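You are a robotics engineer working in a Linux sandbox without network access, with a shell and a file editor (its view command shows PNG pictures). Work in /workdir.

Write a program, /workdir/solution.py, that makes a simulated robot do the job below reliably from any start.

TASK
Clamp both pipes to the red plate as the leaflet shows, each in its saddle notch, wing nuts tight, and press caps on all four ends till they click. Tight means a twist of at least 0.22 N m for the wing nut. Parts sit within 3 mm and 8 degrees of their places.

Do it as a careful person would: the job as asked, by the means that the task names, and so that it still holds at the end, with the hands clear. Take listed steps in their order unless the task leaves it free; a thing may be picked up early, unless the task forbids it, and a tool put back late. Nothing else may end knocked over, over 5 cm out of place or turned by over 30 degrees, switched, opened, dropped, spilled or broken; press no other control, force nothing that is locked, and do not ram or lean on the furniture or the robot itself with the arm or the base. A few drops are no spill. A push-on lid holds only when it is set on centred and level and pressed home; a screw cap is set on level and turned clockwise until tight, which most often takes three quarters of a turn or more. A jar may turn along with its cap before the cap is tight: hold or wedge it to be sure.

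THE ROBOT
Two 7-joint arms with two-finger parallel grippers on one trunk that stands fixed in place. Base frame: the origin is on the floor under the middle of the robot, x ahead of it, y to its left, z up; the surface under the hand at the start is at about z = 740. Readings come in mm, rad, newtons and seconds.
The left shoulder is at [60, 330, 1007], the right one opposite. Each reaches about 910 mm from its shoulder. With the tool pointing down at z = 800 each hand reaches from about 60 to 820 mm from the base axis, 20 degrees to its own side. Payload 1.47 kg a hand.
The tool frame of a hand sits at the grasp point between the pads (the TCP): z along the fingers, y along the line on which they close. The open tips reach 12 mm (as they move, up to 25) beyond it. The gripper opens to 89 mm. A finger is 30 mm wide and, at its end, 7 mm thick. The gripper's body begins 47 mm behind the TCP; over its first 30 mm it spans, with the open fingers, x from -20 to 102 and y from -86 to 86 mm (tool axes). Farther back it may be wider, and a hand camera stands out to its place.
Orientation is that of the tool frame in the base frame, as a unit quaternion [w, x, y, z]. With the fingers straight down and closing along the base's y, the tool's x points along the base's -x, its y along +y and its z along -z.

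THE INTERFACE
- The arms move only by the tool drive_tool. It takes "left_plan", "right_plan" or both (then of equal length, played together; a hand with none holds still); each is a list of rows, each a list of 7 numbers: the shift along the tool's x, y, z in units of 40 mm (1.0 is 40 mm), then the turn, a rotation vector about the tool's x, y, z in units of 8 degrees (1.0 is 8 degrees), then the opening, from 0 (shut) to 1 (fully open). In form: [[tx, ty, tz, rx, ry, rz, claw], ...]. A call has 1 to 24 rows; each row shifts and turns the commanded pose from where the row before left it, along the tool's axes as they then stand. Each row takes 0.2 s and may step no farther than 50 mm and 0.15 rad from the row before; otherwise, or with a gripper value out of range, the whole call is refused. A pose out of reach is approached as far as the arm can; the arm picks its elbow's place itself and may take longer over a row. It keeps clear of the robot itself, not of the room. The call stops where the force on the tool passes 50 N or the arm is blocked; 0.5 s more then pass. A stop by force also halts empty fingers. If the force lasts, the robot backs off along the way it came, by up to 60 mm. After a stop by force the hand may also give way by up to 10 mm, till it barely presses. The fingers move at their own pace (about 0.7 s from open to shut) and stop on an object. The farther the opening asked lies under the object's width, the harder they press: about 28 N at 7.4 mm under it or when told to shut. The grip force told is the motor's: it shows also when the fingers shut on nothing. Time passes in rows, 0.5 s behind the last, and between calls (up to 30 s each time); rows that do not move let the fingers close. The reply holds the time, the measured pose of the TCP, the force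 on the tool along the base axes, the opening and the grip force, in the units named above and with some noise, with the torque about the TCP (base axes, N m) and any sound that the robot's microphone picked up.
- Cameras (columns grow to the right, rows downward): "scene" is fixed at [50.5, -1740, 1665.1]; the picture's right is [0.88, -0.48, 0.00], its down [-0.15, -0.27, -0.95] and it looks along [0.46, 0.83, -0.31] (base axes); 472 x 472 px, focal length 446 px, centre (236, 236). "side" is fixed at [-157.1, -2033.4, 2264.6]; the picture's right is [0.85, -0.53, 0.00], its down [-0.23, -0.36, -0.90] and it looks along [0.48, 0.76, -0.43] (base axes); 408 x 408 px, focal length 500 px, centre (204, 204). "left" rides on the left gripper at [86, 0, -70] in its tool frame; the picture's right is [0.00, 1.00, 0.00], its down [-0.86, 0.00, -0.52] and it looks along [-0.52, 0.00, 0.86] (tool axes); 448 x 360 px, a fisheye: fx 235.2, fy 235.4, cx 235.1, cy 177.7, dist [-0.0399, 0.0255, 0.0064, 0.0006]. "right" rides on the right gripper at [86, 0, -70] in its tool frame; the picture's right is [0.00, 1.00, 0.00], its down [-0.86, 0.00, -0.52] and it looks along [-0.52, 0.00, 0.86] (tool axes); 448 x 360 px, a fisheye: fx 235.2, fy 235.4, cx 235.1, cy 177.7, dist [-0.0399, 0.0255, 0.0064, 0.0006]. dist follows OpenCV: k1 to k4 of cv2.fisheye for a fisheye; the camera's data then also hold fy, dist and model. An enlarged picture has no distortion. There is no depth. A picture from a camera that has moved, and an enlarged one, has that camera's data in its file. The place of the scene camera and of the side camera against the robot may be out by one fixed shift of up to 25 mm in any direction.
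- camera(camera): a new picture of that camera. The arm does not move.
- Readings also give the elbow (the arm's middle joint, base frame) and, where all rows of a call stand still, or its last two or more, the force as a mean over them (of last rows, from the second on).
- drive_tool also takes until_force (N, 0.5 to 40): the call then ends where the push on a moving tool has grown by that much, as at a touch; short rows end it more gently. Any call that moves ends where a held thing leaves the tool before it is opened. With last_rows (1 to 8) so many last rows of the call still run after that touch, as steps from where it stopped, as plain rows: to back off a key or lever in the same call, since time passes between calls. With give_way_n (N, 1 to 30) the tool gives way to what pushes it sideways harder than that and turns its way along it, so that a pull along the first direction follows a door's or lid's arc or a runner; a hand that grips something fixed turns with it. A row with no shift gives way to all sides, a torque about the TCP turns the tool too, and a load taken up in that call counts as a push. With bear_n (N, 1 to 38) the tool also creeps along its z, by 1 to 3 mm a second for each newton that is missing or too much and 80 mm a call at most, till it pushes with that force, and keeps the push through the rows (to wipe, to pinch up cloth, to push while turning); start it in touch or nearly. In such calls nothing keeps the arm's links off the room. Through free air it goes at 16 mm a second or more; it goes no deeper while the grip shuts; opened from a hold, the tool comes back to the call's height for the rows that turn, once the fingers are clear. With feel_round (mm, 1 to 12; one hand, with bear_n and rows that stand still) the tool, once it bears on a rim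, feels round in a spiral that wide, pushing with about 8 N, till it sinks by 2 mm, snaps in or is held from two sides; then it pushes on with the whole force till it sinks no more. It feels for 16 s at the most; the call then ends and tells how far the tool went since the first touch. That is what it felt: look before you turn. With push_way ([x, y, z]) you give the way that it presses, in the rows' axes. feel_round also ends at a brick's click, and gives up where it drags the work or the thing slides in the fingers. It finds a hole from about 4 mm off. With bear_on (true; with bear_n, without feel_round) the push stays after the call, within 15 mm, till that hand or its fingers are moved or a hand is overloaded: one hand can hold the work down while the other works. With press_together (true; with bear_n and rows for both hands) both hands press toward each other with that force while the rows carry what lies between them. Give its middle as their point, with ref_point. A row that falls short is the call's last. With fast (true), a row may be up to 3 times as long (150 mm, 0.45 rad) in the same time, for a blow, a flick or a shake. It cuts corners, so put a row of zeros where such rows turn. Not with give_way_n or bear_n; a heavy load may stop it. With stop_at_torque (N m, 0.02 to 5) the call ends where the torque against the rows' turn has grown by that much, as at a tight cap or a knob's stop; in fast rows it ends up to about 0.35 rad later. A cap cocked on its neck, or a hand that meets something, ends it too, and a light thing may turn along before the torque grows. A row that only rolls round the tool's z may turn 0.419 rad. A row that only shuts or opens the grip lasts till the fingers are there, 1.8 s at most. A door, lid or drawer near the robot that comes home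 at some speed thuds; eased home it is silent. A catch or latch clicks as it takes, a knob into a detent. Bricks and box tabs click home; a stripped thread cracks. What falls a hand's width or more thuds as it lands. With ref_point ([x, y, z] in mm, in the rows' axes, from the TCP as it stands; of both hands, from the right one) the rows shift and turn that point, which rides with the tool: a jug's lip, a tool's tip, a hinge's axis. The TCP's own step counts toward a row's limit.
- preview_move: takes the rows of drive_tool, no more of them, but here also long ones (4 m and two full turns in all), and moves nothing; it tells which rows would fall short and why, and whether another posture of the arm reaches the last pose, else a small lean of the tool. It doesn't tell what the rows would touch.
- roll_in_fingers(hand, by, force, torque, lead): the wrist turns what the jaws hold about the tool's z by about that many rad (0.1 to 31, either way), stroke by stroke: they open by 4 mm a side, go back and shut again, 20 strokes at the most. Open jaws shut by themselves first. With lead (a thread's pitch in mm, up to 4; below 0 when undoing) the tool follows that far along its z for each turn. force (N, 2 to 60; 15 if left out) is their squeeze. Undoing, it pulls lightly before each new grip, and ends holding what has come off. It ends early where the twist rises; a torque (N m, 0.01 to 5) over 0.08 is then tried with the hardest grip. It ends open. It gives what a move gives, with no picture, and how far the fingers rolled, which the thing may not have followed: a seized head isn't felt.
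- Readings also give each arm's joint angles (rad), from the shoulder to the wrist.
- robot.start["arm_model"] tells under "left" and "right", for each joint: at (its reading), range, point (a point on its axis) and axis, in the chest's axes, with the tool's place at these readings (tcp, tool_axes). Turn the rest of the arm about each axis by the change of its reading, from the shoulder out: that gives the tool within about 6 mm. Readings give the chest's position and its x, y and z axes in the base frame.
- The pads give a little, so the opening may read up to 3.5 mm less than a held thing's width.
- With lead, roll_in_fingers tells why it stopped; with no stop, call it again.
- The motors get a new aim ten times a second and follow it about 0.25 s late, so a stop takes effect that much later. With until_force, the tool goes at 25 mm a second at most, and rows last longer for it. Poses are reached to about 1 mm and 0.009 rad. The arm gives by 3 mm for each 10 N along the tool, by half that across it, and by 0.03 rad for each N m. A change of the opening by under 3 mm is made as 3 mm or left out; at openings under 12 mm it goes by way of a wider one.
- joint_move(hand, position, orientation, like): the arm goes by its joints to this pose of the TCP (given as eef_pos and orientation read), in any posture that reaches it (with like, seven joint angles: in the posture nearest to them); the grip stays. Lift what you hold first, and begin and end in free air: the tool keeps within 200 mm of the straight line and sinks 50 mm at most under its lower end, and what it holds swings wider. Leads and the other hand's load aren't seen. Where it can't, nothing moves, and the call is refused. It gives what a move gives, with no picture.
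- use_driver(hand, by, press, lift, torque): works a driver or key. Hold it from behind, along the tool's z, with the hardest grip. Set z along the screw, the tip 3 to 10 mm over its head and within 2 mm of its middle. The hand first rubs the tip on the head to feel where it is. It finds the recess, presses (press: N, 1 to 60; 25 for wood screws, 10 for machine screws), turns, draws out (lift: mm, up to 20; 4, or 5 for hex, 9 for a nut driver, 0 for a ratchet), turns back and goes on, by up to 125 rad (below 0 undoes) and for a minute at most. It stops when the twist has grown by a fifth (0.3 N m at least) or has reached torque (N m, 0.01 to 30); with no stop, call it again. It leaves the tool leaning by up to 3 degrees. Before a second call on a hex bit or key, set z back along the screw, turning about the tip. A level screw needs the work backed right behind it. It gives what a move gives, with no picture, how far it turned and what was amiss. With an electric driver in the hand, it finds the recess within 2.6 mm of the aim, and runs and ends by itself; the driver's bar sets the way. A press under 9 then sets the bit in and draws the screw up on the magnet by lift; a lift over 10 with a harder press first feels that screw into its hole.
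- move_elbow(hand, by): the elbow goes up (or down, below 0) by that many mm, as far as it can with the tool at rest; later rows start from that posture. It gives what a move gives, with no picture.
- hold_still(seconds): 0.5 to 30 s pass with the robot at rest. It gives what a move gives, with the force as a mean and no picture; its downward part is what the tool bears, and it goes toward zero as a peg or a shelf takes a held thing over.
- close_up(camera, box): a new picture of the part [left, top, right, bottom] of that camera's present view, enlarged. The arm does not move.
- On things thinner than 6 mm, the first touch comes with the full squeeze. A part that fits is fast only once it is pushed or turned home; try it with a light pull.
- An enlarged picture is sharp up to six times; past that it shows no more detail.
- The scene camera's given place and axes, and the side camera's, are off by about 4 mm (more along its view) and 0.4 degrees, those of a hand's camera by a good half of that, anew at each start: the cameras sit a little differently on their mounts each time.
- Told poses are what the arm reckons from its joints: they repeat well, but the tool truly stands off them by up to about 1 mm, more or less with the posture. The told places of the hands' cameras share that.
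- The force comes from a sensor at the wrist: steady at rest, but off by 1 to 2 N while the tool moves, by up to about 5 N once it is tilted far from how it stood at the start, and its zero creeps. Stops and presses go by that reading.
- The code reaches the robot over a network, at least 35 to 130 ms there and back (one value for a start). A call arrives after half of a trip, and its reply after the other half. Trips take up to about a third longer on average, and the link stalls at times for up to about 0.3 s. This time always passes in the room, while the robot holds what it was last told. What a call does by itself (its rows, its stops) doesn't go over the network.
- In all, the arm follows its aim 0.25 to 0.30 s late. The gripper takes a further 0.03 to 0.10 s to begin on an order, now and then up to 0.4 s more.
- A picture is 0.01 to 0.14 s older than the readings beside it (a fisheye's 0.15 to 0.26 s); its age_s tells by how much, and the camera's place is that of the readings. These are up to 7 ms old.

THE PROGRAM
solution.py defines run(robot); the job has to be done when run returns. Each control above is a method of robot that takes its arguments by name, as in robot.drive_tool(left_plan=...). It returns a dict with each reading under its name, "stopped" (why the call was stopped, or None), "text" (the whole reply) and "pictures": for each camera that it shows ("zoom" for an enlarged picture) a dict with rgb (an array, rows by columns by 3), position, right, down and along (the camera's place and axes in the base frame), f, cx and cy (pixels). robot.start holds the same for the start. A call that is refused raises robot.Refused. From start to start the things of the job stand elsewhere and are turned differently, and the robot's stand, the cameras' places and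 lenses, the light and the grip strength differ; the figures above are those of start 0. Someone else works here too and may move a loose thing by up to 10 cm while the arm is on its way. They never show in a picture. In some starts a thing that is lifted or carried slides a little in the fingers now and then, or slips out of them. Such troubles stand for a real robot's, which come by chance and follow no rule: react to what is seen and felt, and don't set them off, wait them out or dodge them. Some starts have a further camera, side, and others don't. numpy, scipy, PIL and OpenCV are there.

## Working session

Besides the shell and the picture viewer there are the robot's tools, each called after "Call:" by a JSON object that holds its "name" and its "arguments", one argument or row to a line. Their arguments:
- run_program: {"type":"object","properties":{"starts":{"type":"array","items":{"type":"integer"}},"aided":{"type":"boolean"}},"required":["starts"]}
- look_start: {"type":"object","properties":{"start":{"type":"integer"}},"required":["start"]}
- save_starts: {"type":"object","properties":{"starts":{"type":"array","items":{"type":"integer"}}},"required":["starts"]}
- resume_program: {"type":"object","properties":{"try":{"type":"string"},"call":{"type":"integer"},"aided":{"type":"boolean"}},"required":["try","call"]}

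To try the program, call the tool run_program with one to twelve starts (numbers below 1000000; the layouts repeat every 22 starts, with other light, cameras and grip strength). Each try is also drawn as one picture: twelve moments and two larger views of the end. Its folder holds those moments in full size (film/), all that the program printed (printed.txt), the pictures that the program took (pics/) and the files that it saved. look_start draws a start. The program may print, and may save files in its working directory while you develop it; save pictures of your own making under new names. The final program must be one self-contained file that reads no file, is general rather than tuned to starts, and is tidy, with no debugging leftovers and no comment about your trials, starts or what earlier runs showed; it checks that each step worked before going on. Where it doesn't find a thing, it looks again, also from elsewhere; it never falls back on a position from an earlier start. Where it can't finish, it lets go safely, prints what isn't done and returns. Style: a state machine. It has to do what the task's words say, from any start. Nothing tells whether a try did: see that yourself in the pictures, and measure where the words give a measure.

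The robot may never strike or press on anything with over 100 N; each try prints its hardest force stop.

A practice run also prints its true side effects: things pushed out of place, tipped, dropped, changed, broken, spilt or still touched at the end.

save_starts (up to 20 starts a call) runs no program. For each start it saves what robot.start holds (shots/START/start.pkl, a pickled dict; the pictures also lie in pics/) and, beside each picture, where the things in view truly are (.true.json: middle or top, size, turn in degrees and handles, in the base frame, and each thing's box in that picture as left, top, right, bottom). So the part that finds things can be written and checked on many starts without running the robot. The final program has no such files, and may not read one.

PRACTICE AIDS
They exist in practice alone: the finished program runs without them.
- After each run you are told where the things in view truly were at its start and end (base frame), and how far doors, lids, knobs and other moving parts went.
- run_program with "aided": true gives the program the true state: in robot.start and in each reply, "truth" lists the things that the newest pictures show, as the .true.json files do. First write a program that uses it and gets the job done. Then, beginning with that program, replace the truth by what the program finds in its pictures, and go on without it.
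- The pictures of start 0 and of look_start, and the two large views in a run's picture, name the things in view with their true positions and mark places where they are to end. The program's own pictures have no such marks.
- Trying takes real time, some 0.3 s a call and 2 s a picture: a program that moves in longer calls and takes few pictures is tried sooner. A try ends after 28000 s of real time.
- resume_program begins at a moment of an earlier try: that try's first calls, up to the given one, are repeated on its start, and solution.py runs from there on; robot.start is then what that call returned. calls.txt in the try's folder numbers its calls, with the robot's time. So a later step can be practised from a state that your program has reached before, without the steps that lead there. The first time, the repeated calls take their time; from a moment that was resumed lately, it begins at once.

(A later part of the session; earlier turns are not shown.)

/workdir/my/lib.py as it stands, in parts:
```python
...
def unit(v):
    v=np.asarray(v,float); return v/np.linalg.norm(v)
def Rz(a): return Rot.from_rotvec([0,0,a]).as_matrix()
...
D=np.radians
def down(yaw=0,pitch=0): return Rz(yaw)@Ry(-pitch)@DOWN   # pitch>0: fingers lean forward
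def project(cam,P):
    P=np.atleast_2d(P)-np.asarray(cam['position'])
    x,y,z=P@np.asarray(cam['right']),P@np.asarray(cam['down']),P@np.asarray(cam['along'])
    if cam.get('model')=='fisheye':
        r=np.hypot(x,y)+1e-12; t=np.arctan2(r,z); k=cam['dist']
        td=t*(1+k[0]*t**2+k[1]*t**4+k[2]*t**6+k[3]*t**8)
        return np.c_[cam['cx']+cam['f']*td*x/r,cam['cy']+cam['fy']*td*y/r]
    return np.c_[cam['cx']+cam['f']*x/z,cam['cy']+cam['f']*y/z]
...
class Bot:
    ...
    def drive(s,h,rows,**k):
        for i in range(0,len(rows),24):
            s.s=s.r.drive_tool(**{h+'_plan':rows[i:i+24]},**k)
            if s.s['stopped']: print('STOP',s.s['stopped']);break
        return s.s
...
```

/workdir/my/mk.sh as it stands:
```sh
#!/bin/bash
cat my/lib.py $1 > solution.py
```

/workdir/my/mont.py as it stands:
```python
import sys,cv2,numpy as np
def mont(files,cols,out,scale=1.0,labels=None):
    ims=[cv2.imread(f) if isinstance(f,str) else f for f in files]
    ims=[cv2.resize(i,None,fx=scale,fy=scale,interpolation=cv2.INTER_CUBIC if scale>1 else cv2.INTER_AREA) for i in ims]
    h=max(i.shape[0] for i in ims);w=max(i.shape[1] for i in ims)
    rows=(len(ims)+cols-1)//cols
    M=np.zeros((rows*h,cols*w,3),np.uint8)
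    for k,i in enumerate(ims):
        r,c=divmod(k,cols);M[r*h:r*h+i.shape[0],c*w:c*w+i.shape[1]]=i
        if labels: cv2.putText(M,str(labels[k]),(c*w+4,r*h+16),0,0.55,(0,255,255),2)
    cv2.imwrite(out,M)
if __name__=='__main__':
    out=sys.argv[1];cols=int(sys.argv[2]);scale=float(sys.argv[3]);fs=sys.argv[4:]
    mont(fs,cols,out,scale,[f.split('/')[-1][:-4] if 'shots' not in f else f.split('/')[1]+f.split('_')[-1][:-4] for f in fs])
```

View /workdir/my/a.png

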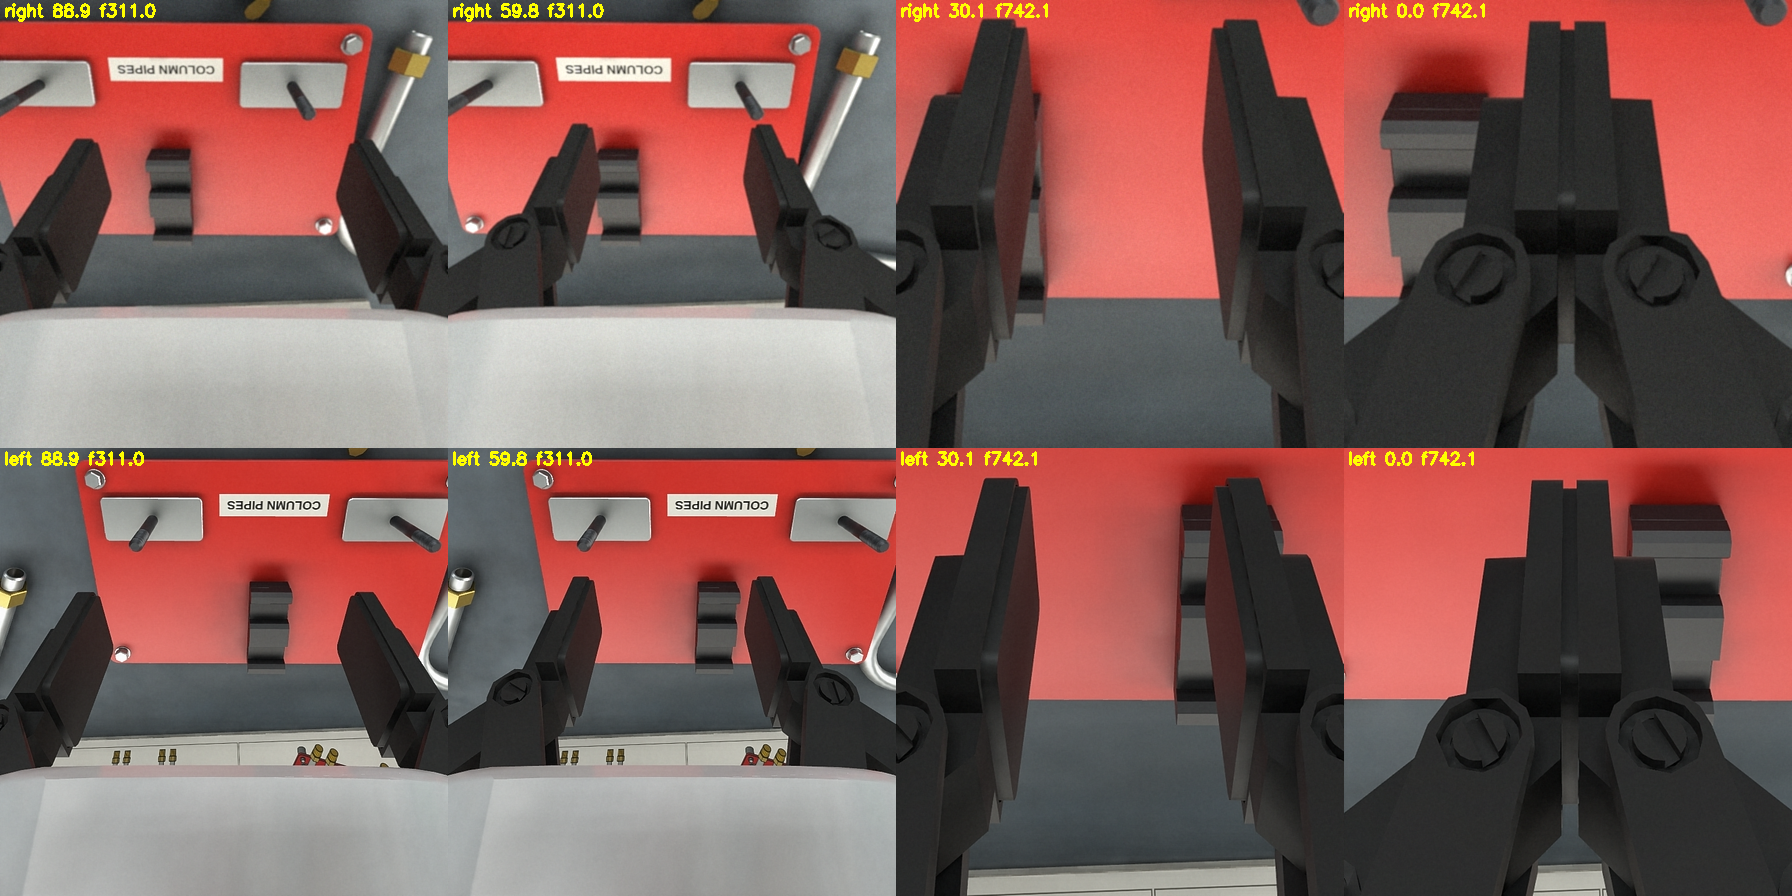

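View /workdir/my/b.png

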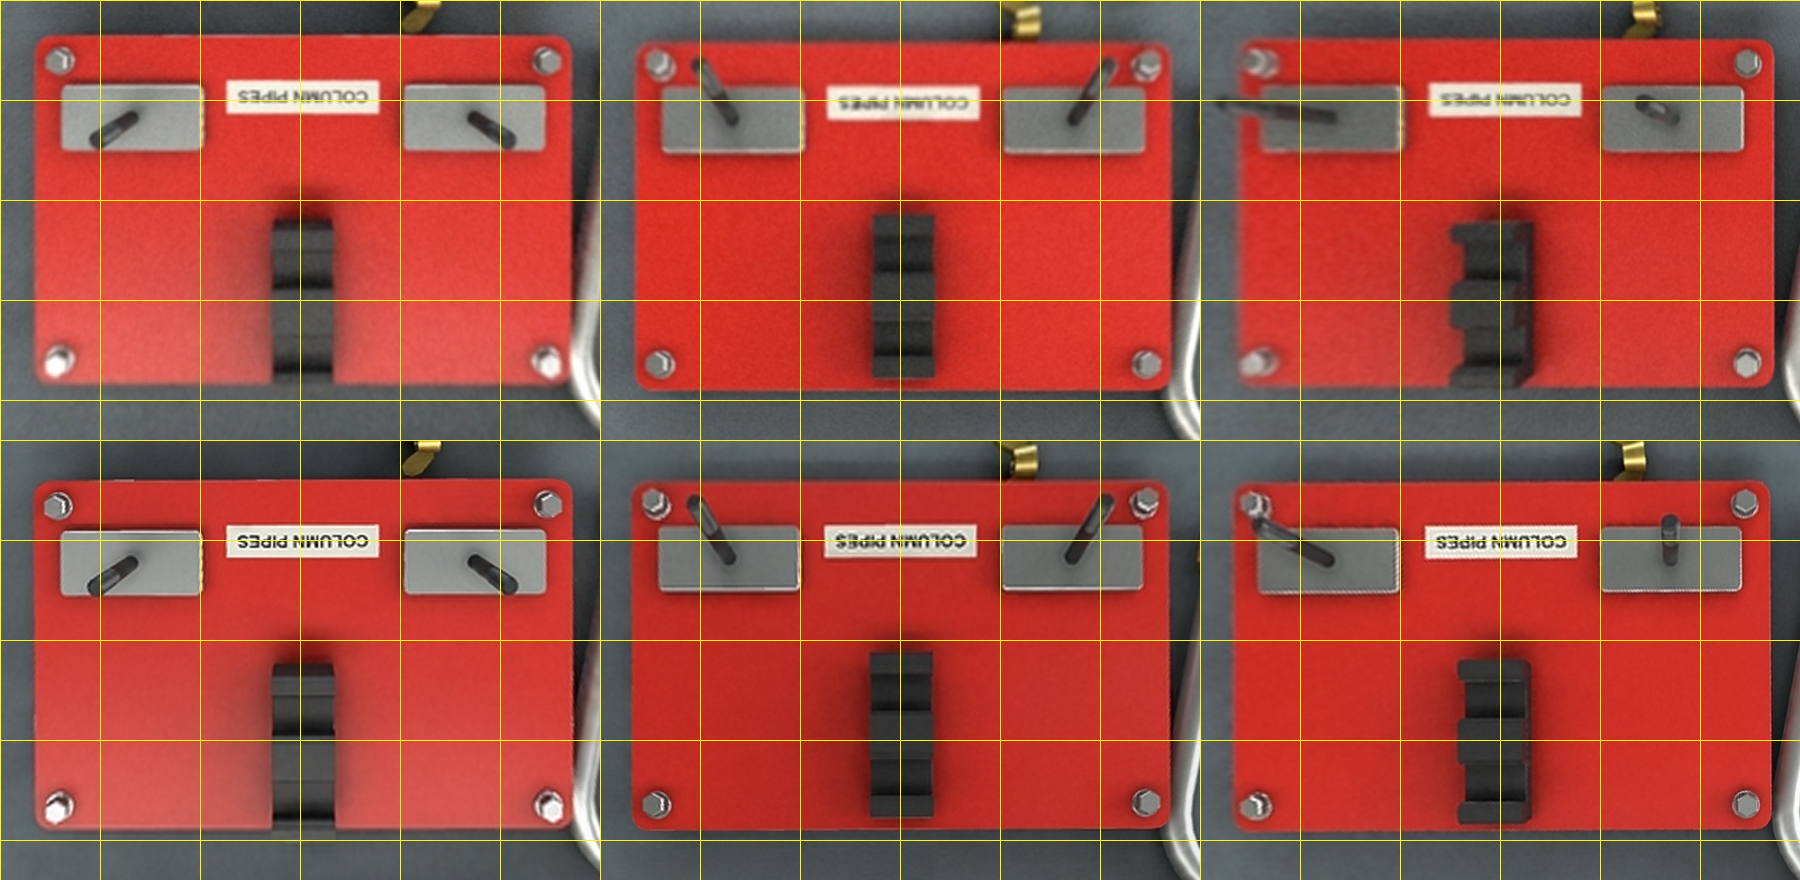

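```bash
cd /workdir; cat > my/fit.py <<'E'
import sys,pickle;sys.path.insert(0,'/workdir/my')
from lib import *
from mont import mont
from scipy.optimize import least_squares
from scipy import ndimage as ndi
def feat(cam,kind):
    a=cam['rgb'].astype(np.float32);r,g,b=a[...,0],a[...,1],a[...,2]
    f={'red':r-(g+b)/2,'green':g-(r+b)/2,'yellow':(r+g)/2-b,'dark':-(r+g+b)/3,'light':(r+g+b)/3,'darkr':-r}[kind]
    return cv2.GaussianBlur(f,(0,0),0.7)
def search(F,uv,n,reach,sign=1):
    # edge where F falls along n (sign=1), rises (-1) or either (0)
    t=np.arange(-reach-1.5,reach+1.51,0.5)
    pts=uv[:,None,:]+t[None,:,None]*n[:,None,:]
    v=ndi.map_coordinates(F,[pts[...,1],pts[...,0]],order=1,cval=np.nan)
    g=(v[:,:-4]-v[:,4:]);g=g*sign if sign else np.abs(g);tt=t[2:-2]
    bad=np.isnan(g).any(1);g=np.nan_to_num(g)
    k=g[:,1:-1].argmax(1)+1;i=np.arange(len(k));a,b,c=g[i,k-1],g[i,k],g[i,k+1]
    d=tt[k]+0.5*np.clip(0.5*(a-c)/np.minimum(a-2*b+c,-1e-6),-1,1)
    return d,np.where(bad,0,b)
def adjust(cam,e):
    # e: shift (camera axes: right, down, along), rotvec (same axes)
    A=np.array([cam['right'],cam['down'],cam['along']]).T
    u,_,vt=np.linalg.svd(A);A=u@vt
    B=A@Rot.from_rotvec(e[3:6]).as_matrix()
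    return dict(cam,position=np.asarray(cam['position'])+A@e[:3],right=B[:,0],down=B[:,1],along=B[:,2])
def rect(cx,cy,hx,hy,z,n,m=0.15):
    s=np.linspace(-1+m,1-m,n);o=np.ones(n)
    P=np.r_[np.c_[cx+hx*o,cy+hy*s],np.c_[cx-hx*o,cy+hy*s],np.c_[cx+hx*s,cy+hy*o],np.c_[cx+hx*s,cy-hy*o]]
    N=np.repeat([[1,0,0],[-1,0,0],[0,1,0],[0,-1,0.]],n,0)
    return np.c_[P,np.full(len(P),z)],N
def imnormal(cam,P,N,T):
    uv=project(cam,P);t=project(cam,P+0.1*T)-uv;t/=np.linalg.norm(t,axis=1)[:,None]+1e-12
    n=np.c_[t[:,1],-t[:,0]];s=np.sign(((project(cam,P+0.1*N)-uv)*n).sum(1));return uv,n*s[:,None]
E
cat > my/cal1.py <<'E'
from fit import *
v=[x for x in pickle.load(open('/workdir/runs/006_start0/cal.pkl','rb')) if x[0]=='plate']
# params: plate x,y,z,yaw ; hx,hy,th ; padx,pady,phx,phy,pz ; labx,lhx,lhy ; eR(6), eL(6)
x0=np.r_[605,1.5,764,0, 87,134,5, -45,86,16,35,3, -55,8,38, np.zeros(12)]
def model(x,cam):
    R=Rz(x[3]);c=R.T@(cam['position']-x[:3])
    P,N=rect(0,0,x[4],x[5],0,24);vis=((c-P)*N).sum(1)>0;P[vis,2]=-x[6];S=[np.ones(len(P))];Ps=[P];Ns=[N]
    for a in ((x[7],x[8],x[9],x[10],x[11]),(x[7],-x[8],x[9],x[10],x[11]),(x[12],0,x[13],x[14],0.1)):
        P,N=rect(*a,10,0.3);Ps.append(P);Ns.append(N);S.append(-np.ones(len(P)))
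    P=np.vstack(Ps)@R.T+x[:3];N=np.vstack(Ns)@R.T;return P,N,np.concatenate(S)
def cam_of(x,i,mode):
    h=v[i][1];cam=v[i][2]
    if mode=='tool':
        s=v[i][4];q=s[h+'_orientation'];R=Rot.from_quat(q[1:]+q[:1]).as_matrix()
        a=unit([-0.5172,0,0.8558]);cam=dict(cam,position=R@[86,0,-70]+s[h+'_eef_pos'],right=R[:,1],along=R@a,down=R@np.cross(a,[0,1,0]))
    return adjust(cam,x[15:21] if h=='right' else x[21:27])
F=[feat(a[2],'red') for a in v]
for mode in ('tool','cam'):
  x=x0.copy()
  for it,reach in enumerate((7,5,3,2,2)):
    obs=[]
    for i in range(len(v)):
        cam=cam_of(x,i,mode);P,N,S=model(x,cam);uv,n=imnormal(cam,P,N,np.cross(N,[0,0,1]))
        d,g=search(F[i],uv,n*S[:,None],reach);ok=g>25;obs.append((uv+n*(S*d)[:,None],n,ok))
    def res(x,per=False):
        o=[]
        for i,(m,n,ok) in enumerate(obs):
            cam=cam_of(x,i,mode);P,_,_=model(x,cam);o.append(((project(cam,P)-m)*n).sum(1)[ok])
        return o if per else np.concatenate(o)
    r=least_squares(res,x,loss='soft_l1',f_scale=0.3,x_scale=np.r_[1,1,1,.01,np.ones(11),[1,1,1,.01,.01,.01]*2]);x=r.x
  print(mode,'med abs',np.median(np.abs(r.fun)));print(x[:15],np.degrees(x[3]));print(x[15:18],np.degrees(x[18:21]),x[21:24],np.degrees(x[24:27]))
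  for i,(m,n,ok) in enumerate(obs):
    def r1(p):
        y=x.copy();y[:4]+=p;cam=cam_of(y,i,mode);P,_,_=model(y,cam);return ((project(cam,P)-m)*n).sum(1)[ok]
    p=least_squares(r1,np.zeros(4),loss='soft_l1',f_scale=0.3,x_scale=[1,1,1,.01]);print(i,v[i][1],p.x[:3],round(np.degrees(p.x[3]),2),round(np.median(np.abs(p.fun)),2))
np.save('/workdir/my/cal0.npy',x)
E
cd my; time python3 cal1.py
```

```text
tool med abs 0.3929407885610181
[606.88   0.62 766.97  -0.    90.46 139.63   6.5  -48.88  87.94  17.19  36.66   2.88 -59.02   8.63  39.66] -0.08204451317004068
[  1.24   5.61 -12.83] [-0.02 -0.14 -0.13] [  1.56   2.71 -14.69] [-0.37 -0.44  0.2 ]
0 right [-0.76  0.89 -0.16] 0.02 0.1
1 right [ 0.05  0.15 -0.21] -0.03 0.14
2 right [-0.37  0.29 -0.14] 0.14 0.11
3 right [-0.19  0.36 -0.28] 0.05 0.1
4 right [-0.47  0.06 -0.09] 0.1 0.15
5 right [-0.63  0.24 -0.39] 0.1 0.15
6 right [-0.76  0.2  -0.48] 0.1 0.11
7 right [-0.81  0.32 -0.31] 0.12 0.11
8 right [-1.4   0.63 -0.4 ] 0.13 0.13
9 right [-0.88  0.17 -0.41] 0.08 0.12
10 right [-0.45  0.6  -0.26] 0.09 0.14
11 right [-0.15  0.41 -0.27] 0.07 0.14
12 left [ 0.56 -0.33  0.4 ] -0.14 0.12
13 left [-0.2  -0.29  0.33] -0.17 0.12
14 left [ 0.91 -0.52  0.11] -0.06 0.13
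15 left [0.55 0.06 0.09] -0.08 0.12
16 left [ 0.3  -0.17  0.31] -0.06 0.15
17 left [ 0.85 -0.71  0.25] -0.17 0.1
18 left [ 0.6  -0.24  0.04] -0.08 0.1
19 left [ 0.86 -0.45  0.08] -0.04 0.1
20 left [ 0.71 -0.78  0.41] -0.13 0.12
21 left [ 0.89 -0.52  0.2 ] -0.09 0.11
22 left [ 0.25 -0.48  0.53] -0.18 0.11
23 left [ 0.41 -0.26 -0.07] -0.16 0.1
cam med abs 0.2627673311009092
[606.76   1.1  767.05  -0.    86.22 133.04   6.15 -46.55  83.8   16.32  34.92   2.65 -56.25   8.23  37.79] -0.08494513873948671
[0.9  2.87 0.7 ] [ 0.04 -0.14 -0.03] [ 1.08 -1.25 -0.1 ] [-0.44 -0.38  0.23]
0 right [-0.44  0.26  0.14] 0.02 0.12
1 right [-0.27 -0.04 -0.1 ] 0.03 0.15
2 right [-0.07  0.32 -0.04] 0.04 0.12
3 right [-0.16  0.17 -0.  ] 0.05 0.09
4 right [-0.1   0.11 -0.26] 0.02 0.13
5 right [-0.31  0.21 -0.44] 0.06 0.14
6 right [-0.81  0.23 -0.17] 0.01 0.12
7 right [-0.7   0.27 -0.41] 0.05 0.12
8 right [-0.52  0.28 -0.27] -0.03 0.09
9 right [-0.49  0.03 -0.33] 0.06 0.1
10 right [-0.31  0.09 -0.06] 0.04 0.15
11 right [-0.23  0.38 -0.07] 0.07 0.15
12 left [ 0.07 -0.28  0.49] -0.06 0.13
13 left [-0.06 -0.18  0.55] -0.1 0.14
14 left [ 0.34 -0.27  0.43] -0.05 0.1
15 left [ 0.2  -0.03 -0.13] -0.02 0.13
16 left [ 0.37 -0.16 -0.1 ] -0.08 0.13
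17 left [ 0.21 -0.26  0.22] -0.03 0.08
18 left [ 0.26 -0.23  0.01] -0.04 0.11
19 left [ 0.48 -0.26  0.07] -0.05 0.09
20 left [ 0.44 -0.23  0.13] -0.07 0.1
21 left [ 0.65 -0.26 -0.12] -0.06 0.11
22 left [ 0.09 -0.3   0.  ] -0.07 0.14
23 left [ 0.29 -0.08  0.02] -0.05 0.11
real	0m11.385s
user	0m15.490s
sys	0m0.084s
```

```bash
cd /workdir; cat >> my/lib.py <<'E'
class Chain:
    def __init__(s,start,h):
        m=start['arm_model'][h];s.at=np.array(m['at']);s.rng=np.array(m['range']);o=np.array(start['chest position'])
        s.pt=np.array(m['point'])+o;s.ax=np.array([unit(a) for a in m['axis']]);s.tcp=np.array(m['tcp'])+o;s.R=np.array(m['tool_axes']).T
    def fk(s,q,jac=False):
        R=np.eye(3);t=np.zeros(3);A=[];P=[]
        Q=Rot.from_rotvec(s.ax*(q-s.at)[:,None]).as_matrix()
        for i in range(7):
            A.append(R@s.ax[i]);P.append(R@s.pt[i]+t)
            t=t+R@(s.pt[i]-Q[i]@s.pt[i]);R=R@Q[i]
        p=R@s.tcp+t
        if jac:
            A=np.array(A);P=np.array(P);return p,R@s.R,np.r_[np.cross(A,p-P).T,A.T],P
        return p,R@s.R
    def ik(s,p,R,q0,n=60):
        q=np.array(q0,float)
        for i in range(n):
            a,B,J,_=s.fk(q,True);e=np.r_[(p-a)/200,Rot.from_matrix(R@B.T).as_rotvec()];J[:3]/=200
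            if np.abs(e).max()<1e-4:break
            dq=J.T@np.linalg.solve(J@J.T+1e-3*np.eye(6),e);dq*=min(1,0.3/np.abs(dq).max())
            q=np.clip(q+dq,s.rng[:,0],s.rng[:,1])
        return q,np.abs(e).max()
E
cd my; python3 - <<'E'
from lib import *
st=pickle.load(open('../shots/0/start.pkl','rb'))
v=pickle.load(open('../runs/006_start0/cal.pkl','rb'))
C={h:Chain(st,h) for h in('left','right')}
for x in v[::3]:
    s=x[4];h=x[1];p,R,J,P=C[h].fk(np.array(s[h+'_joint angles']),True);print(h,p-s[h+'_eef_pos'],P[3]-s[h+'_elbow'])
for h in C:
    p,R,J,P=C[h].fk(np.zeros(7),True);print(h,p,R,P,J[3:].T)
for i in range(20):
    d=pickle.load(open(f'../shots/{i}/start.pkl','rb'));print(i,d['left_joint angles'],d['right_joint angles'])
E
```

```text
right [-0.39 -0.17 -1.25] [ 0.12  0.32 -0.51]
right [ 0.26 -0.74 -0.22] [-0.12 -0.24 -0.5 ]
right [ 0.07 -0.09  0.57] [ 0.08 -0.11 -0.03]
right [0.01 0.65 0.69] [-0.35  0.26  0.25]
right [-0.31  0.31 -0.26] [-0.03  0.41 -0.6 ]
right [-0.31  0.31 -0.26] [-0.03  0.41 -0.6 ]
left [-0.1   0.61 -0.52] [-0.2  -0.3  -0.24]
left [-0.31 -0.31  0.04] [-0.16 -0.7   0.35]
left [-0.29 -0.4  -0.36] [-0.33 -0.07 -0.66]
left [-0.05  0.13 -0.41] [-0.   -0.23 -0.76]
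left [-0.38 -0.48 -0.24] [ 0.   -0.09 -0.47]
left [ -40.93  329.92 1889.07] [[-1. -0. -0.]
 [ 0. -1.  0.]
 [-0.  0.  1.]] [[  60.    330.   1006.8 ]
 [  60.    330.   1006.8 ]
 [  59.98  329.97 1299.75]
 [ 112.52  329.99 1299.76]
 [  34.94  330.01 1642.27]
 [  34.94  330.01 1642.27]
 [ -41.01  329.97 1739.27]] [[ 0.  0. -1.]
 [ 0.  1.  0.]
 [ 0. -0. -1.]
 [ 0.  1. -0.]
 [ 0. -0. -1.]
 [ 0.  1. -0.]
 [ 0. -0. -1.]]
right [ -41.22 -330.   1889.1 ] [[-1. -0. -0.]
 [ 0. -1. -0.]
 [-0. -0.  1.]] [[  60.   -330.   1006.8 ]
 [  60.   -330.   1006.8 ]
 [  59.93 -330.   1299.8 ]
 [ 112.44 -330.01 1299.8 ]
 [  34.89 -330.02 1642.26]
 [  34.89 -330.02 1642.26]
 [ -41.18 -330.02 1739.3 ]] [[ 0.  0.  1.]
 [-0.  1.  0.]
 [-0.  0.  1.]
 [ 0.  1.  0.]
 [-0. -0.  1.]
 [ 0.  1.  0.]
 [-0. -0.  1.]]
0 [1.089, -0.45, -0.679, 2.005, -0.278, 1.499, -2.66] [0.995, -0.389, -0.326, 1.972, -0.122, 1.539, -2.447]
1 [0.688, -0.258, -0.237, 1.988, -0.061, 1.403, -2.676] [1.473, -0.436, -0.867, 2.028, -0.333, 1.414, -2.431]
2 [0.473, -0.126, 0.026, 2.0, 0.003, 1.265, -2.642] [1.442, -0.508, -0.853, 2.1, -0.38, 1.403, -2.419]
3 [1.485, -0.604, -0.845, 2.056, -0.442, 1.52, -2.379] [0.993, -0.318, -0.311, 1.981, -0.096, 1.466, -2.436]
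4 [0.665, -0.325, -0.25, 2.014, -0.08, 1.443, -2.704] [1.419, -0.527, -0.817, 2.059, -0.379, 1.468, -2.428]
5 [1.47, -0.623, -0.85, 2.108, -0.456, 1.485, -2.375] [0.831, -0.291, -0.175, 2.0, -0.051, 1.429, -2.47]
6 [0.284, 0.065, 0.253, 1.716, -0.016, 1.363, -2.601] [1.332, -0.686, -0.745, 2.122, -0.443, 1.56, -2.426]
7 [1.052, -0.363, -0.367, 1.96, -0.127, 1.524, -2.426] [1.377, -0.581, -0.777, 2.056, -0.396, 1.527, -2.435]
8 [1.068, -0.525, -0.41, 2.107, -0.202, 1.524, -2.419] [1.415, -0.532, -0.819, 2.07, -0.382, 1.463, -2.426]
9 [1.445, -0.887, -0.728, 2.087, -0.557, 1.763, -2.325] [0.534, -0.072, 0.003, 1.944, 0.0, 1.269, -2.604]
10 [1.07, -0.436, -0.398, 2.07, -0.164, 1.478, -2.419] [1.351, -0.635, -0.777, 2.14, -0.431, 1.494, -2.423]
11 [1.061, -0.393, -0.379, 2.012, -0.143, 1.497, -2.423] [1.11, -0.527, -0.438, 2.114, -0.215, 1.515, -2.403]
12 [1.304, -0.73, -0.536, 2.112, -0.351, 1.676, -2.295] [1.477, -0.307, -0.906, 2.079, -0.25, 1.267, -2.477]
13 [1.066, -0.483, -0.4, 2.07, -0.183, 1.524, -2.423] [1.026, -0.442, -0.368, 2.082, -0.155, 1.477, -2.435]
14 [1.066, -0.501, -0.401, 2.072, -0.188, 1.538, -2.426] [1.494, -0.386, -0.876, 1.963, -0.297, 1.438, -2.447]
15 [1.058, -0.377, -0.374, 1.995, -0.133, 1.499, -2.424] [1.449, -0.374, -0.874, 2.08, -0.293, 1.316, -2.457]
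16 [0.433, 0.133, 0.264, 1.559, -0.035, 1.456, -2.443] [-1.086, -0.553, 0.604, 2.026, 0.302, 1.585, 2.59]
17 [1.052, -0.353, -0.363, 1.951, -0.122, 1.522, -2.426] [1.342, -0.677, -0.723, 2.033, -0.429, 1.644, -2.435]
18 [0.688, -0.278, -0.255, 2.105, -0.072, 1.307, -2.679] [1.424, -0.482, -0.862, 2.149, -0.37, 1.335, -2.429]
19 [0.689, -0.283, -0.255, 2.082, -0.072, 1.332, -2.679] [1.361, -0.634, -0.754, 2.054, -0.417, 1.576, -2.433]
```

```bash
cd /workdir; cat > my/e4.py <<'E'
MOUNT_P=np.array([85.8,0,-69.9]);_a=np.arcsin(0.5172)
MOUNT_R=np.array([[0,1,0],[-np.cos(_a),0,-np.sin(_a)],[-np.sin(_a),0,np.cos(_a)]]).T
def tool_of(cam):
    A=np.array([cam['right'],cam['down'],cam['along']]).T;u,_,vt=np.linalg.svd(A);R=u@vt@MOUNT_R.T
    return np.asarray(cam['position'])-R@MOUNT_P,R
def run(robot):
    b=Bot(robot);rng=np.random.default_rng(0)
    C={h:Chain(robot.start,h) for h in('left','right')}
    cmd={}
    real=b.pose
    b.pose=lambda h:cmd[h]
    def report(h,tag):
        c=b.cam(h);p,R=tool_of(c);q,Q=real(h);p0,R0=cmd[h]
        print(tag,h,'cam-cmd',p-p0,np.degrees(Rot.from_matrix(R@R0.T).as_rotvec()),'told-cmd',q-p0,np.degrees(Rot.from_matrix(Q@R0.T).as_rotvec()),b.s[h+'_joint angles'],'t',b.s['t'])
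    def go(h,p,R,still=1,**k):
        rows=b.rows(h,[(p,R)])+[[0,0,0,0,0,0,b.claw[h]]]*still
        b.drive(h,rows,**k);cmd[h]=(np.array(p,float),R);report(h,str(np.round(p)))
    for h,sg in (('right',-1),('left',1)):
        R=down(D(sg*180));p=np.array([430,sg*330,980.])
        q,e=C[h].ik(p,R,[0,0,0,1.9,0,1.2,0]);print(q,e)
        quat=Rot.from_matrix(R).as_quat()
        b.s=robot.joint_move(hand=h,position=p.tolist(),orientation=[quat[3],*quat[:3]],like=q.tolist());print(b.s['text'][:100],b.s['stopped'])
        cmd[h]=(p,R);report(h,'jm')
    for h,sg in (('right',-1),('left',1)):
        for p,yaw,pi in (((420,480,800),180,0),((420,480,800),90,0),((420,480,800),270,0),((380,150,800),270,0),((560,85,850),270,0),((560,-85,850),270,0),((560,-85,850),90,0),((560,-85,850),0,0),((480,-100,810),0,0),((480,-100,810),180,0),((700,0,850),90,0),((720,330,800),90,0),((420,330,900),90,0),((420,330,900),0,0),((420,330,900),90,0),((420,330,900),180,0)):
            p=np.array(p,float);p[1]*=sg;R=down(D(sg*yaw),D(pi))
            if yaw in(180,270) and p[0]!=380 and p[0]!=560 and abs(Rot.from_matrix(cmd[h][1].T@R).magnitude())>3:
                go(h,cmd[h][0],down(D(sg*(yaw-90))))
            if yaw==90 and p[0]==560: go(h,cmd[h][0],down(D(sg*180)))
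            go(h,p,R)
        for d in ((0.3,0,0),(0.3,0,0),(0,0.3,0),(0,0,0.3),(-0.3,0,0)):
            go(h,cmd[h][0]+d,cmd[h][1],still=0)
    print(robot.preview_move(left_plan=[[0,0,0,0,0,40,1],[-20,0,0,0,0,0,1]]))
E
my/mk.sh my/e4.py
```

```text
(no output)
```

Call:
{"name": "run_program", "arguments": {
  "starts": [0]
}}

```text
start 0: the program ran to its end; ended at 126 s after 101 calls; force stops 0; side effects: none; picture: runs/007_start0/film.png
truly, at the start (base frame, mm): 
truly, at the end (base frame, mm): 
.761, 0.721, 1.62, -0.574, 0.986, -0.436] t 99.7
[ 480. -100.  810.] left cam-cmd [-0.5   0.89  1.1 ] [-0.04 -0.    0.11] told-cmd [-0.1  0.6  0.2] [0.   0.11 0.11] [0.44, 0.663, 0.436, 1.639, -0.333, 0.915, 1.002] t 102.9
[700.   0. 850.] left cam-cmd [-2.05  1.59  1.21] [ 0.07 -0.14 -0.05] told-cmd [-1.6  1.   0. ] [ 0.08 -0.08 -0.16] [0.391, 1.29, 0.49, 0.368, -0.471, 1.525, -1.011] t 106.4
[720. 330. 800.] left cam-cmd [-0.92  1.07  0.89] [ 0.06 -0.12 -0.02] told-cmd [-0.9  0.4 -0.2] [ 0.16 -0.   -0.16] [-0.25, 0.873, 0.375, 1.292, -0.335, 1.037, -1.4] t 109.2
[420. 330. 900.] left cam-cmd [-0.9   1.06  0.67] [ 0.05 -0.11  0.02] told-cmd [-0.4  0.2 -0.4] [ 0.16 -0.    0.  ] [-0.476, -0.314, 0.466, 2.534, 0.176, 0.897, -1.712] t 111.8
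[420. 330. 900.] left cam-cmd [-0.42  0.96  1.37] [ 0.11 -0.32  0.09] told-cmd [-0.1  0.1 -0.1] [ 0.11 -0.23  0.  ] [0.283, -0.295, -0.276, 2.538, -0.105, 0.887, -3.056] t 115.1
[420. 330. 900.] left cam-cmd [-0.81  1.48  0.78] [-0.01 -0.17  0.21] told-cmd [-0.4  0.4 -0.4] [-0.   -0.16  0.16] [0.079, -0.283, -0.079, 2.538, -0.03, 0.885, -1.546] t 118.4
[420. 330. 900.] left cam-cmd [-0.58  0.58  0.57] [ 0.   -0.02  0.09] told-cmd [-0.2 -0.1 -0.6] [0.   0.11 0.11] [-0.117, -0.281, 0.115, 2.534, 0.04, 0.887, -0.031] t 121.7
[420. 330. 900.] left cam-cmd [-0.74  0.56  0.63] [ 0.01 -0.05  0.03] told-cmd [-0.3 -0.1 -0.4] [0. 0. 0.] [-0.117, -0.281, 0.113, 2.534, 0.04, 0.887, -0.031] t 122.5
[421. 330. 900.] left cam-cmd [-1.05  0.55  0.64] [ 0.   -0.04  0.03] told-cmd [-0.7 -0.1 -0.4] [0. 0. 0.] [-0.117, -0.281, 0.113, 2.534, 0.04, 0.887, -0.031] t 123.5
[421. 330. 900.] left cam-cmd [-1.05  0.25  0.64] [ 0.   -0.04  0.03] told-cmd [-0.7 -0.4 -0.4] [0. 0. 0.] [-0.117, -0.281, 0.113, 2.534, 0.04, 0.887, -0.031] t 124.5
[421. 330. 900.] left cam-cmd [-0.52  1.12  1.5 ] [-0.   -0.07  0.05] told-cmd [-0.3  0.6  0.4] [0. 0. 0.] [-0.117, -0.281, 0.112, 2.531, 0.04, 0.89, -0.035] t 125.4
[420. 330. 900.] left cam-cmd [-0.23  1.04  1.41] [ 0.   -0.06  0.04] told-cmd [0.  0.5 0.3] [0. 0. 0.] [-0.117, -0.281, 0.112, 2.531, 0.04, 0.89, -0.033] t 126.3
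{'stopped': None, 'text': 'left hand would fall short: row 1, 2 (row 1: joint 2, 7 at its end (1 is at the shoulder); short by 1.0 mm and 1.466 rad; another posture of the arm reaches the last pose)', 'left hand would fall short': 'row 1, 2 (row 1: joint 2, 7 at its end (1 is at the shoulder); short by 1.0 mm and 1.466 rad; another posture of the arm reaches the last pose)', 'pictures': {}}
```

```bash
cd /workdir; cat runs/007_start0/printed.txt | cut -c1-900 | head -32
```

```text
[-0.   -0.34 -0.    2.35  0.    1.14 -0.  ] 5.1871955453748344e-05
t: 3.6
left_eef_pos: [432.0, 248.8, 1091.5]
left_orientation: [0.0, 0.0, 1.0, 0.0]
left_contact_forc None
jm right cam-cmd [ 0.24  0.5  -0.02] [ 0.   -0.28  0.07] told-cmd [0.8 0.  0.1] [ 0.   -0.23 -0.  ] [0.024, -0.346, -0.023, 2.349, -0.007, 1.133, 0.007] t 3.6
[-0.   -0.34 -0.    2.35 -0.    1.14 -0.  ] 5.156292816735686e-05
t: 7.4
left_eef_pos: [429.8, 329.5, 979.9]
left_orientation: [0.0, 1.0, -0.002, -0.001]
left_contact None
jm left cam-cmd [-0.32  0.23  1.03] [ 0.02  0.02 -0.14] told-cmd [-0.2 -0.5 -0.1] [ 0.    0.11 -0.23] [0.01, -0.342, -0.009, 2.347, -0.003, 1.138, 0.002] t 7.4
[ 420. -480.  800.] right cam-cmd [-1.    0.35 -0.02] [ 0.04 -0.08  0.2 ] told-cmd [-0.3 -0.4  0.1] [0.11 0.   0.11] [-0.131, 0.052, -0.264, 2.534, 0.028, 0.557, -0.419] t 9.5
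[ 420. -480.  800.] right cam-cmd [-0.15  0.99  0.28] [ 0.08 -0.14  0.05] told-cmd [-0.6  0.5  0. ] [ 0.08 -0.08 -0.  ] [-0.195, 0.051, -0.197, 2.538, 0.023, 0.555, -1.983] t 12.8
[ 420. -480.  800.] right cam-cmd [-0.68  0.51 -0.35] [-0.   -0.1   0.19] told-cmd [-0.7  0.1 -0.1] [0.   0.   0.11] [-0.141, 0.052, -0.251, 2.536, 0.024, 0.555, -0.415] t 16.1
[ 420. -480.  800.] right cam-cmd [-0.65  0.71 -0.28] [ 0.01 -0.07  0.16] told-cmd [-0.8  0.  -0.2] [0.   0.   0.16] [-0.084, 0.052, -0.309, 2.536, 0.031, 0.555, 1.15] t 19.3
[ 380. -150.  800.] right cam-cmd [-0.43  0.41  0.19] [-0.07 -0.04  0.12] told-cmd [-0.3 -0.1  0.2] [-0.16 -0.    0.16] [0.325, -0.016, 0.188, 2.616, 0.003, 0.541, 2.079] t 21.9
[560. -85. 850.] right cam-cmd [-0.28 -0.04  0.15] [-0.04 -0.01  0.2 ] told-cmd [ 0.  -0.6  0.2] [-0.    0.16  0.16] [0.326, 0.421, 0.143, 1.84, -0.075, 0.888, 2.073] t 23.8
[560.  85. 850.] right cam-cmd [-0.51 -0.02 -0.23] [-0.02 -0.02  0.16] told-cmd [-0.2 -0.3 -0.1] [0.   0.   0.16] [0.585, 0.737, 0.157, 1.33, -0.119, 1.084, 2.325] t 25.6
[560.  85. 850.] right cam-cmd [-0.05 -0.42 -0.61] [-0.05 -0.21 -0.03] told-cmd [ 0.1 -0.9 -0.4] [ 0.   -0.11 -0.11] [0.387, 0.78, 0.45, 1.323, -0.349, 1.114, 0.878] t 28.9
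[560.  85. 850.] right cam-cmd [-0.16 -0.34  0.63] [ 0.05 -0.29 -0.01] told-cmd [-0.2 -0.8  0.5] [ 0.08 -0.24 -0.  ] [0.222, 0.86, 0.723, 1.312, -0.578, 1.175, -0.581] t 32.2
[560.  85. 850.] right cam-cmd [-0.29  0.01  0.08] [ 0.08 -0.25  0.14] told-cmd [-0.5 -0.4  0. ] [ 0.11 -0.23  0.11] [0.106, 0.97, 0.96, 1.295, -0.789, 1.26, -2.063] t 35.5
[480. 100. 810.] right cam-cmd [-0.2   0.07  0.29] [ 0.05 -0.33  0.07] told-cmd [-0.4 -0.6  0. ] [ 0.11 -0.34  0.  ] [0.072, 0.892, 0.969, 1.607, -0.813, 1.087, -1.876] t 37.0
[480. 100. 810.] right cam-cmd [-0.09 -0.54 -0.33] [-0.11 -0.    0.  ] told-cmd [-0.2 -1.  -0.4] [-0.08  0.08 -0.16] [0.232, 0.757, 0.716, 1.623, -0.572, 0.984, -0.431] t 40.2
[480. 100. 810.] right cam-cmd [-0.23 -0.06  0.14] [0.12 0.03 0.01] told-cmd [-0.3 -0.5  0. ] [ 0.11  0.11 -0.11] [0.443, 0.661, 0.433, 1.642, -0.328, 0.909, 0.998] t 43.5
[700.  -0. 850.] right cam-cmd [-1.85 -0.24 -0.43] [-0.11 -0.12  0.01] told-cmd [-1.7 -0.7 -0.6] [-0.16 -0.   -0.  ] [0.384, 1.292, 0.529, 0.372, -0.51, 1.525, -1.002] t 47.0
[ 720. -330.  800.] right cam-cmd [-0.1   0.12  0.02] [-0.15 -0.16  0.  ] told-cmd [-0.1 -0.3  0. ] [-0.08 -0.08 -0.16] [-0.349, 0.915, 0.538, 1.281, -0.482, 1.072, -1.326] t 49.7
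[ 420. -330.  900.] right cam-cmd [-0.29  0.32 -0.25] [-0.23 -0.12 -0.02] told-cmd [-0.2  0.  -0.3] [-0.24 -0.08 -0.16] [-0.74, -0.372, 0.721, 2.529, 0.302, 0.92, -1.81] t 52.2
[ 420. -330.  900.] right cam-cmd [-0.56  0.43  0.01] [-0.03  0.13 -0.09] told-cmd [-0.4  0.2 -0.2] [ 0.    0.23 -0.11] [0.288, -0.29, -0.283, 2.532, -0.103, 0.894, -3.058] t 55.5
[ 420. -330.  900.] right cam-cmd [-0.35 -0.13 -0.11] [ 0.14 -0.01 -0.1 ] told-cmd [-0.3 -0.3 -0.1] [ 0.24  0.08 -0.16] [0.087, -0.281, -0.087, 2.534, -0.028, 0.888, -1.548] t 58.8
[ 420. -330.  900.] right cam-cmd [-0.21  0.13 -0.66] [ 0.12 -0.24  0.01] told-cmd [-0.2  0.  -0.3] [ 0.23 -0.23 -0.11] [-0.108, -0.284, 0.105, 2.538, 0.042, 0.883, -0.033] t 62.1
[ 420. -330.  900.] right cam-cmd [-0.52  0.23 -0.65] [ 0.12 -0.23  0.07] told-cmd [-0.5  0.  -0.3] [ 0.23 -0.23 -0.  ] [-0.108, -0.283, 0.105, 2.538, 0.04, 0.883, -0.035] t 63.0
```

```bash
cd /workdir/my; cat >> fit.py <<'E'
import glob,os
def load(path):
    c=json.load(open(path[:-4]+'.json'));c={k:(np.array(v) if isinstance(v,list) else v) for k,v in c.items()}
    c['rgb']=cv2.imread(path)[:,:,::-1].copy();return c
MOUNT_P=np.array([85.8,0,-69.9]);_a=np.arcsin(0.5172)
MOUNT_R=np.array([[0,1,0],[-np.cos(_a),0,-np.sin(_a)],[-np.sin(_a),0,np.cos(_a)]]).T
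def tool_of(cam):
    A=np.array([cam['right'],cam['down'],cam['along']]).T;u,_,vt=np.linalg.svd(A);R=u@vt@MOUNT_R.T
    return np.asarray(cam['position'])-R@MOUNT_P,R
def intool(cam):
    return dict(cam,position=MOUNT_P,right=MOUNT_R[:,0],down=MOUNT_R[:,1],along=MOUNT_R[:,2])
def crop(cam,box,s,step=10):
    x0,y0,x1,y1=box;im=cv2.resize(cam['rgb'][y0:y1,x0:x1,::-1],None,fx=s,fy=s,interpolation=cv2.INTER_CUBIC)
    for x in range(-(-x0//step)*step,x1,step):
        X=int((x-x0+0.5)*s);cv2.line(im,(X,0),(X,8),(0,255,255),1)
        if x%(2*step)==0:cv2.putText(im,str(x),(X-12,20),0,0.35,(0,255,255),1)
    for y in range(-(-y0//step)*step,y1,step):
        Y=int((y-y0+0.5)*s);cv2.line(im,(0,Y),(8,Y),(0,255,255),1)
        if y%(2*step)==0:cv2.putText(im,str(y),(10,Y+4),0,0.35,(0,255,255),1)
    return im
def outline(cam,solids,gap=4.0):
    """samples (solid index, vertex a, vertex b, t), uv, normal on the silhouette of a union of convex solids"""
    H,W=cam['rgb'].shape[:2];mask=np.zeros((H,W),np.uint8);A=[];B=[];T=[];Nn=[];off=0
    for V in solids:
        uv=project(cam,V);h=cv2.convexHull(uv.astype(np.float32),returnPoints=False,clockwise=False)[:,0]
        cv2.fillConvexPoly(mask,np.round(uv[h]*16).astype(np.int32),1,shift=4)
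        cen=uv[h].mean(0)
        for a,b in zip(h,np.roll(h,-1)):
            d=uv[b]-uv[a];L=np.hypot(*d)
            if L<1.0: continue
            n=np.array([d[1],-d[0]])/L
            if n@(uv[a]-cen)<0:n=-n
            k=max(1,int(L/gap));t=(np.arange(k)+0.5)/k
            A+=[a+off]*k;B+=[b+off]*k;T+=list(t);Nn+=[n]*k
        off+=len(V)
    A,B,T,Nn=map(np.array,(A,B,T,Nn));V=np.vstack(solids);uv=project(cam,V[A]*(1-T)[:,None]+V[B]*T[:,None])
    o=np.round(uv+2*Nn).astype(int);ok=(o[:,0]>2)&(o[:,0]<W-3)&(o[:,1]>2)&(o[:,1]<H-3)
    ok[ok]=mask[o[ok,1],o[ok,0]]==0
    return A[ok],B[ok],T[ok],uv[ok],Nn[ok]
def fit_sil(x0,model,cams,kind,reaches=(10,6,3,2,2),thr=8,free=None,scale=None,sign=1,prior=None):
    """model(x,i)-> list of solids ; cams(x,i)"""
    x=np.array(x0,float);free=np.arange(len(x)) if free is None else np.array(free)
    F=[feat(c,kind) for c in cams]
    for reach in reaches:
        obs=[]
        for i,c in enumerate(cams):
            A,B,T,uv,n=outline(c,model(x,i));d,g=search(F[i],uv,n,reach,sign);ok=g>thr
            obs.append((A[ok],B[ok],T[ok][:,None],(uv+n*d[:,None])[ok],n[ok]))
        def res(y):
            z=x.copy();z[free]=y;o=[]
            for i,(A,B,T,m,n) in enumerate(obs):
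                V=np.vstack(model(z,i));o.append(((project(cams[i],V[A]*(1-T)+V[B]*T)-m)*n).sum(1))
            if prior is not None:o.append(prior(z))
            return np.concatenate(o)
        r=least_squares(res,x[free],loss='cauchy',f_scale=max(0.5,reach/4),x_scale='jac',max_nfev=25);x[free]=r.x
    return x,np.median(np.abs(r.fun))
def draw(cam,solids,s=2):
    im=cv2.resize(cam['rgb'][:,:,::-1],None,fx=s,fy=s,interpolation=cv2.INTER_CUBIC)
    _,_,_,uv,n=outline(cam,solids,2.5)
    for p in uv: cv2.circle(im,tuple(np.round((p+0.5)*s-0.5).astype(int)),1,(255,0,255),-1)
    return im
def box(x0,x1,y0,y1,z0,z1): return np.array([[x,y,z] for x in(x0,x1) for y in(y0,y1) for z in(z0,z1)],float)
E
python3 - <<'E'
import re
s=open('cal1.py').read()
s=s.replace("# params:","""for f in ('014','015','016'): v.append(('p','right',load(f'/workdir/runs/004_start0/pics/{f}_zoom.png')))
v.append(('p','right',load('/workdir/runs/003_start0/pics/003_zoom.png')))
v.append(('p','right',load('/workdir/runs/004_start0/pics/004_zoom.png')))
w=pickle.load(open('/workdir/runs/005_start0/views_r.pkl','rb'))
for i in (0,1,2,5,6,17,18,20): v.append(('p','right',w[i][1]))
w=pickle.load(open('/workdir/runs/006_start0/cal.pkl','rb'))
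v+=[x for x in w if x[0]=='fing' and x[4][x[1]+'_width']>80]
# params:""").replace("('tool','cam')","('cam',)").replace("x0=np.r_[605,1.5,764,0, 87,134,5, -45,86,16,35,3, -55,8,38, np.zeros(12)]","x0=np.load('cal0.npy')").replace("(7,5,3,2,2)","(7,5,3,2)")
s=s.replace("    p=least_squares(r1","    if ok.sum()<10: continue\n    p=least_squares(r1")
open('cal2.py','w').write(s)
E
time python3 cal2.py
```

```text
cam med abs 0.3048017940397274
[606.77   1.11 766.88   0.    87.42 134.93   6.29 -47.19  85.03  16.49  35.33   2.58 -57.     8.31  38.29] 0.007394267794367734
[ 0.07  2.98 -3.24] [-0.08 -0.01 -0.11] [ 1.19 -1.28 -3.98] [-0.57 -0.37  0.15]
0 right [-0.29  0.13  0.19] 0.06 0.14
1 right [-0.21 -0.28 -0.12] 0.09 0.12
2 right [-0.06  0.14  0.02] 0.08 0.14
3 right [-0.38  0.11  0.03] 0.08 0.11
4 right [-0.32  0.12 -0.07] 0.07 0.14
5 right [-0.45  0.31 -0.37] 0.08 0.13
6 right [-0.72  0.42 -0.23] 0.04 0.12
7 right [-0.61  0.48 -0.41] 0.07 0.12
8 right [-0.26  0.43 -0.2 ] 0.02 0.12
9 right [-0.41  0.25 -0.31] 0.08 0.12
10 right [-0.51  0.11  0.02] 0.07 0.14
11 right [-0.23  0.22 -0.08] 0.11 0.18
12 left [ 0.11 -0.27  0.45] -0.07 0.12
13 left [ 0.02 -0.18  0.47] -0.11 0.18
14 left [ 0.35 -0.26  0.34] -0.05 0.11
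15 left [ 0.19 -0.05 -0.2 ] -0.01 0.14
16 left [ 0.28 -0.17 -0.03] -0.06 0.17
17 left [ 0.28 -0.26  0.21] -0.01 0.11
18 left [ 0.44 -0.22 -0.06] -0.03 0.09
19 left [ 0.59 -0.25  0.  ] -0.03 0.1
20 left [ 0.56 -0.27  0.12] -0.1 0.11
21 left [ 0.77 -0.26 -0.13] -0.08 0.14
22 left [ 0.11 -0.31 -0.05] -0.07 0.17
23 left [ 0.27 -0.07 -0.08] -0.07 0.12
24 right [-0.36  0.4  -0.17] 0.06 0.15
25 right [-0.    0.5  -0.46] -0.0 0.97
26 right [ 0.06  0.42 -0.68] 0.05 0.44
27 right [-0.5  -0.22  0.66] -0.01 0.18
28 right [-0.37  0.56  0.01] 0.05 0.11
29 right [ 0.43  0.46 -1.14] -0.02 0.17
30 right [-0.23  0.95 -3.12] -0.04 0.19
31 right [  -23.09 56058.88    -1.6 ] 0.0 0.52
32 right [10894.44  -147.42   523.31] -180.54 0.13
33 right [-0.27 -0.19 -0.49] -0.11 0.51
34 right [ 0.65 -0.17 -0.45] 0.21 0.66
35 right [ 0.44 -1.65 -1.41] -0.08 0.19
36 right [ 2.42 -0.47 -0.15] 0.08 0.1
37 right [ 0.19  0.2  -0.12] 0.07 0.14
38 left [ 0.08 -0.03  0.31] 0.01 0.19
real	0m7.972s
user	0m9.555s
sys	0m0.202s
```

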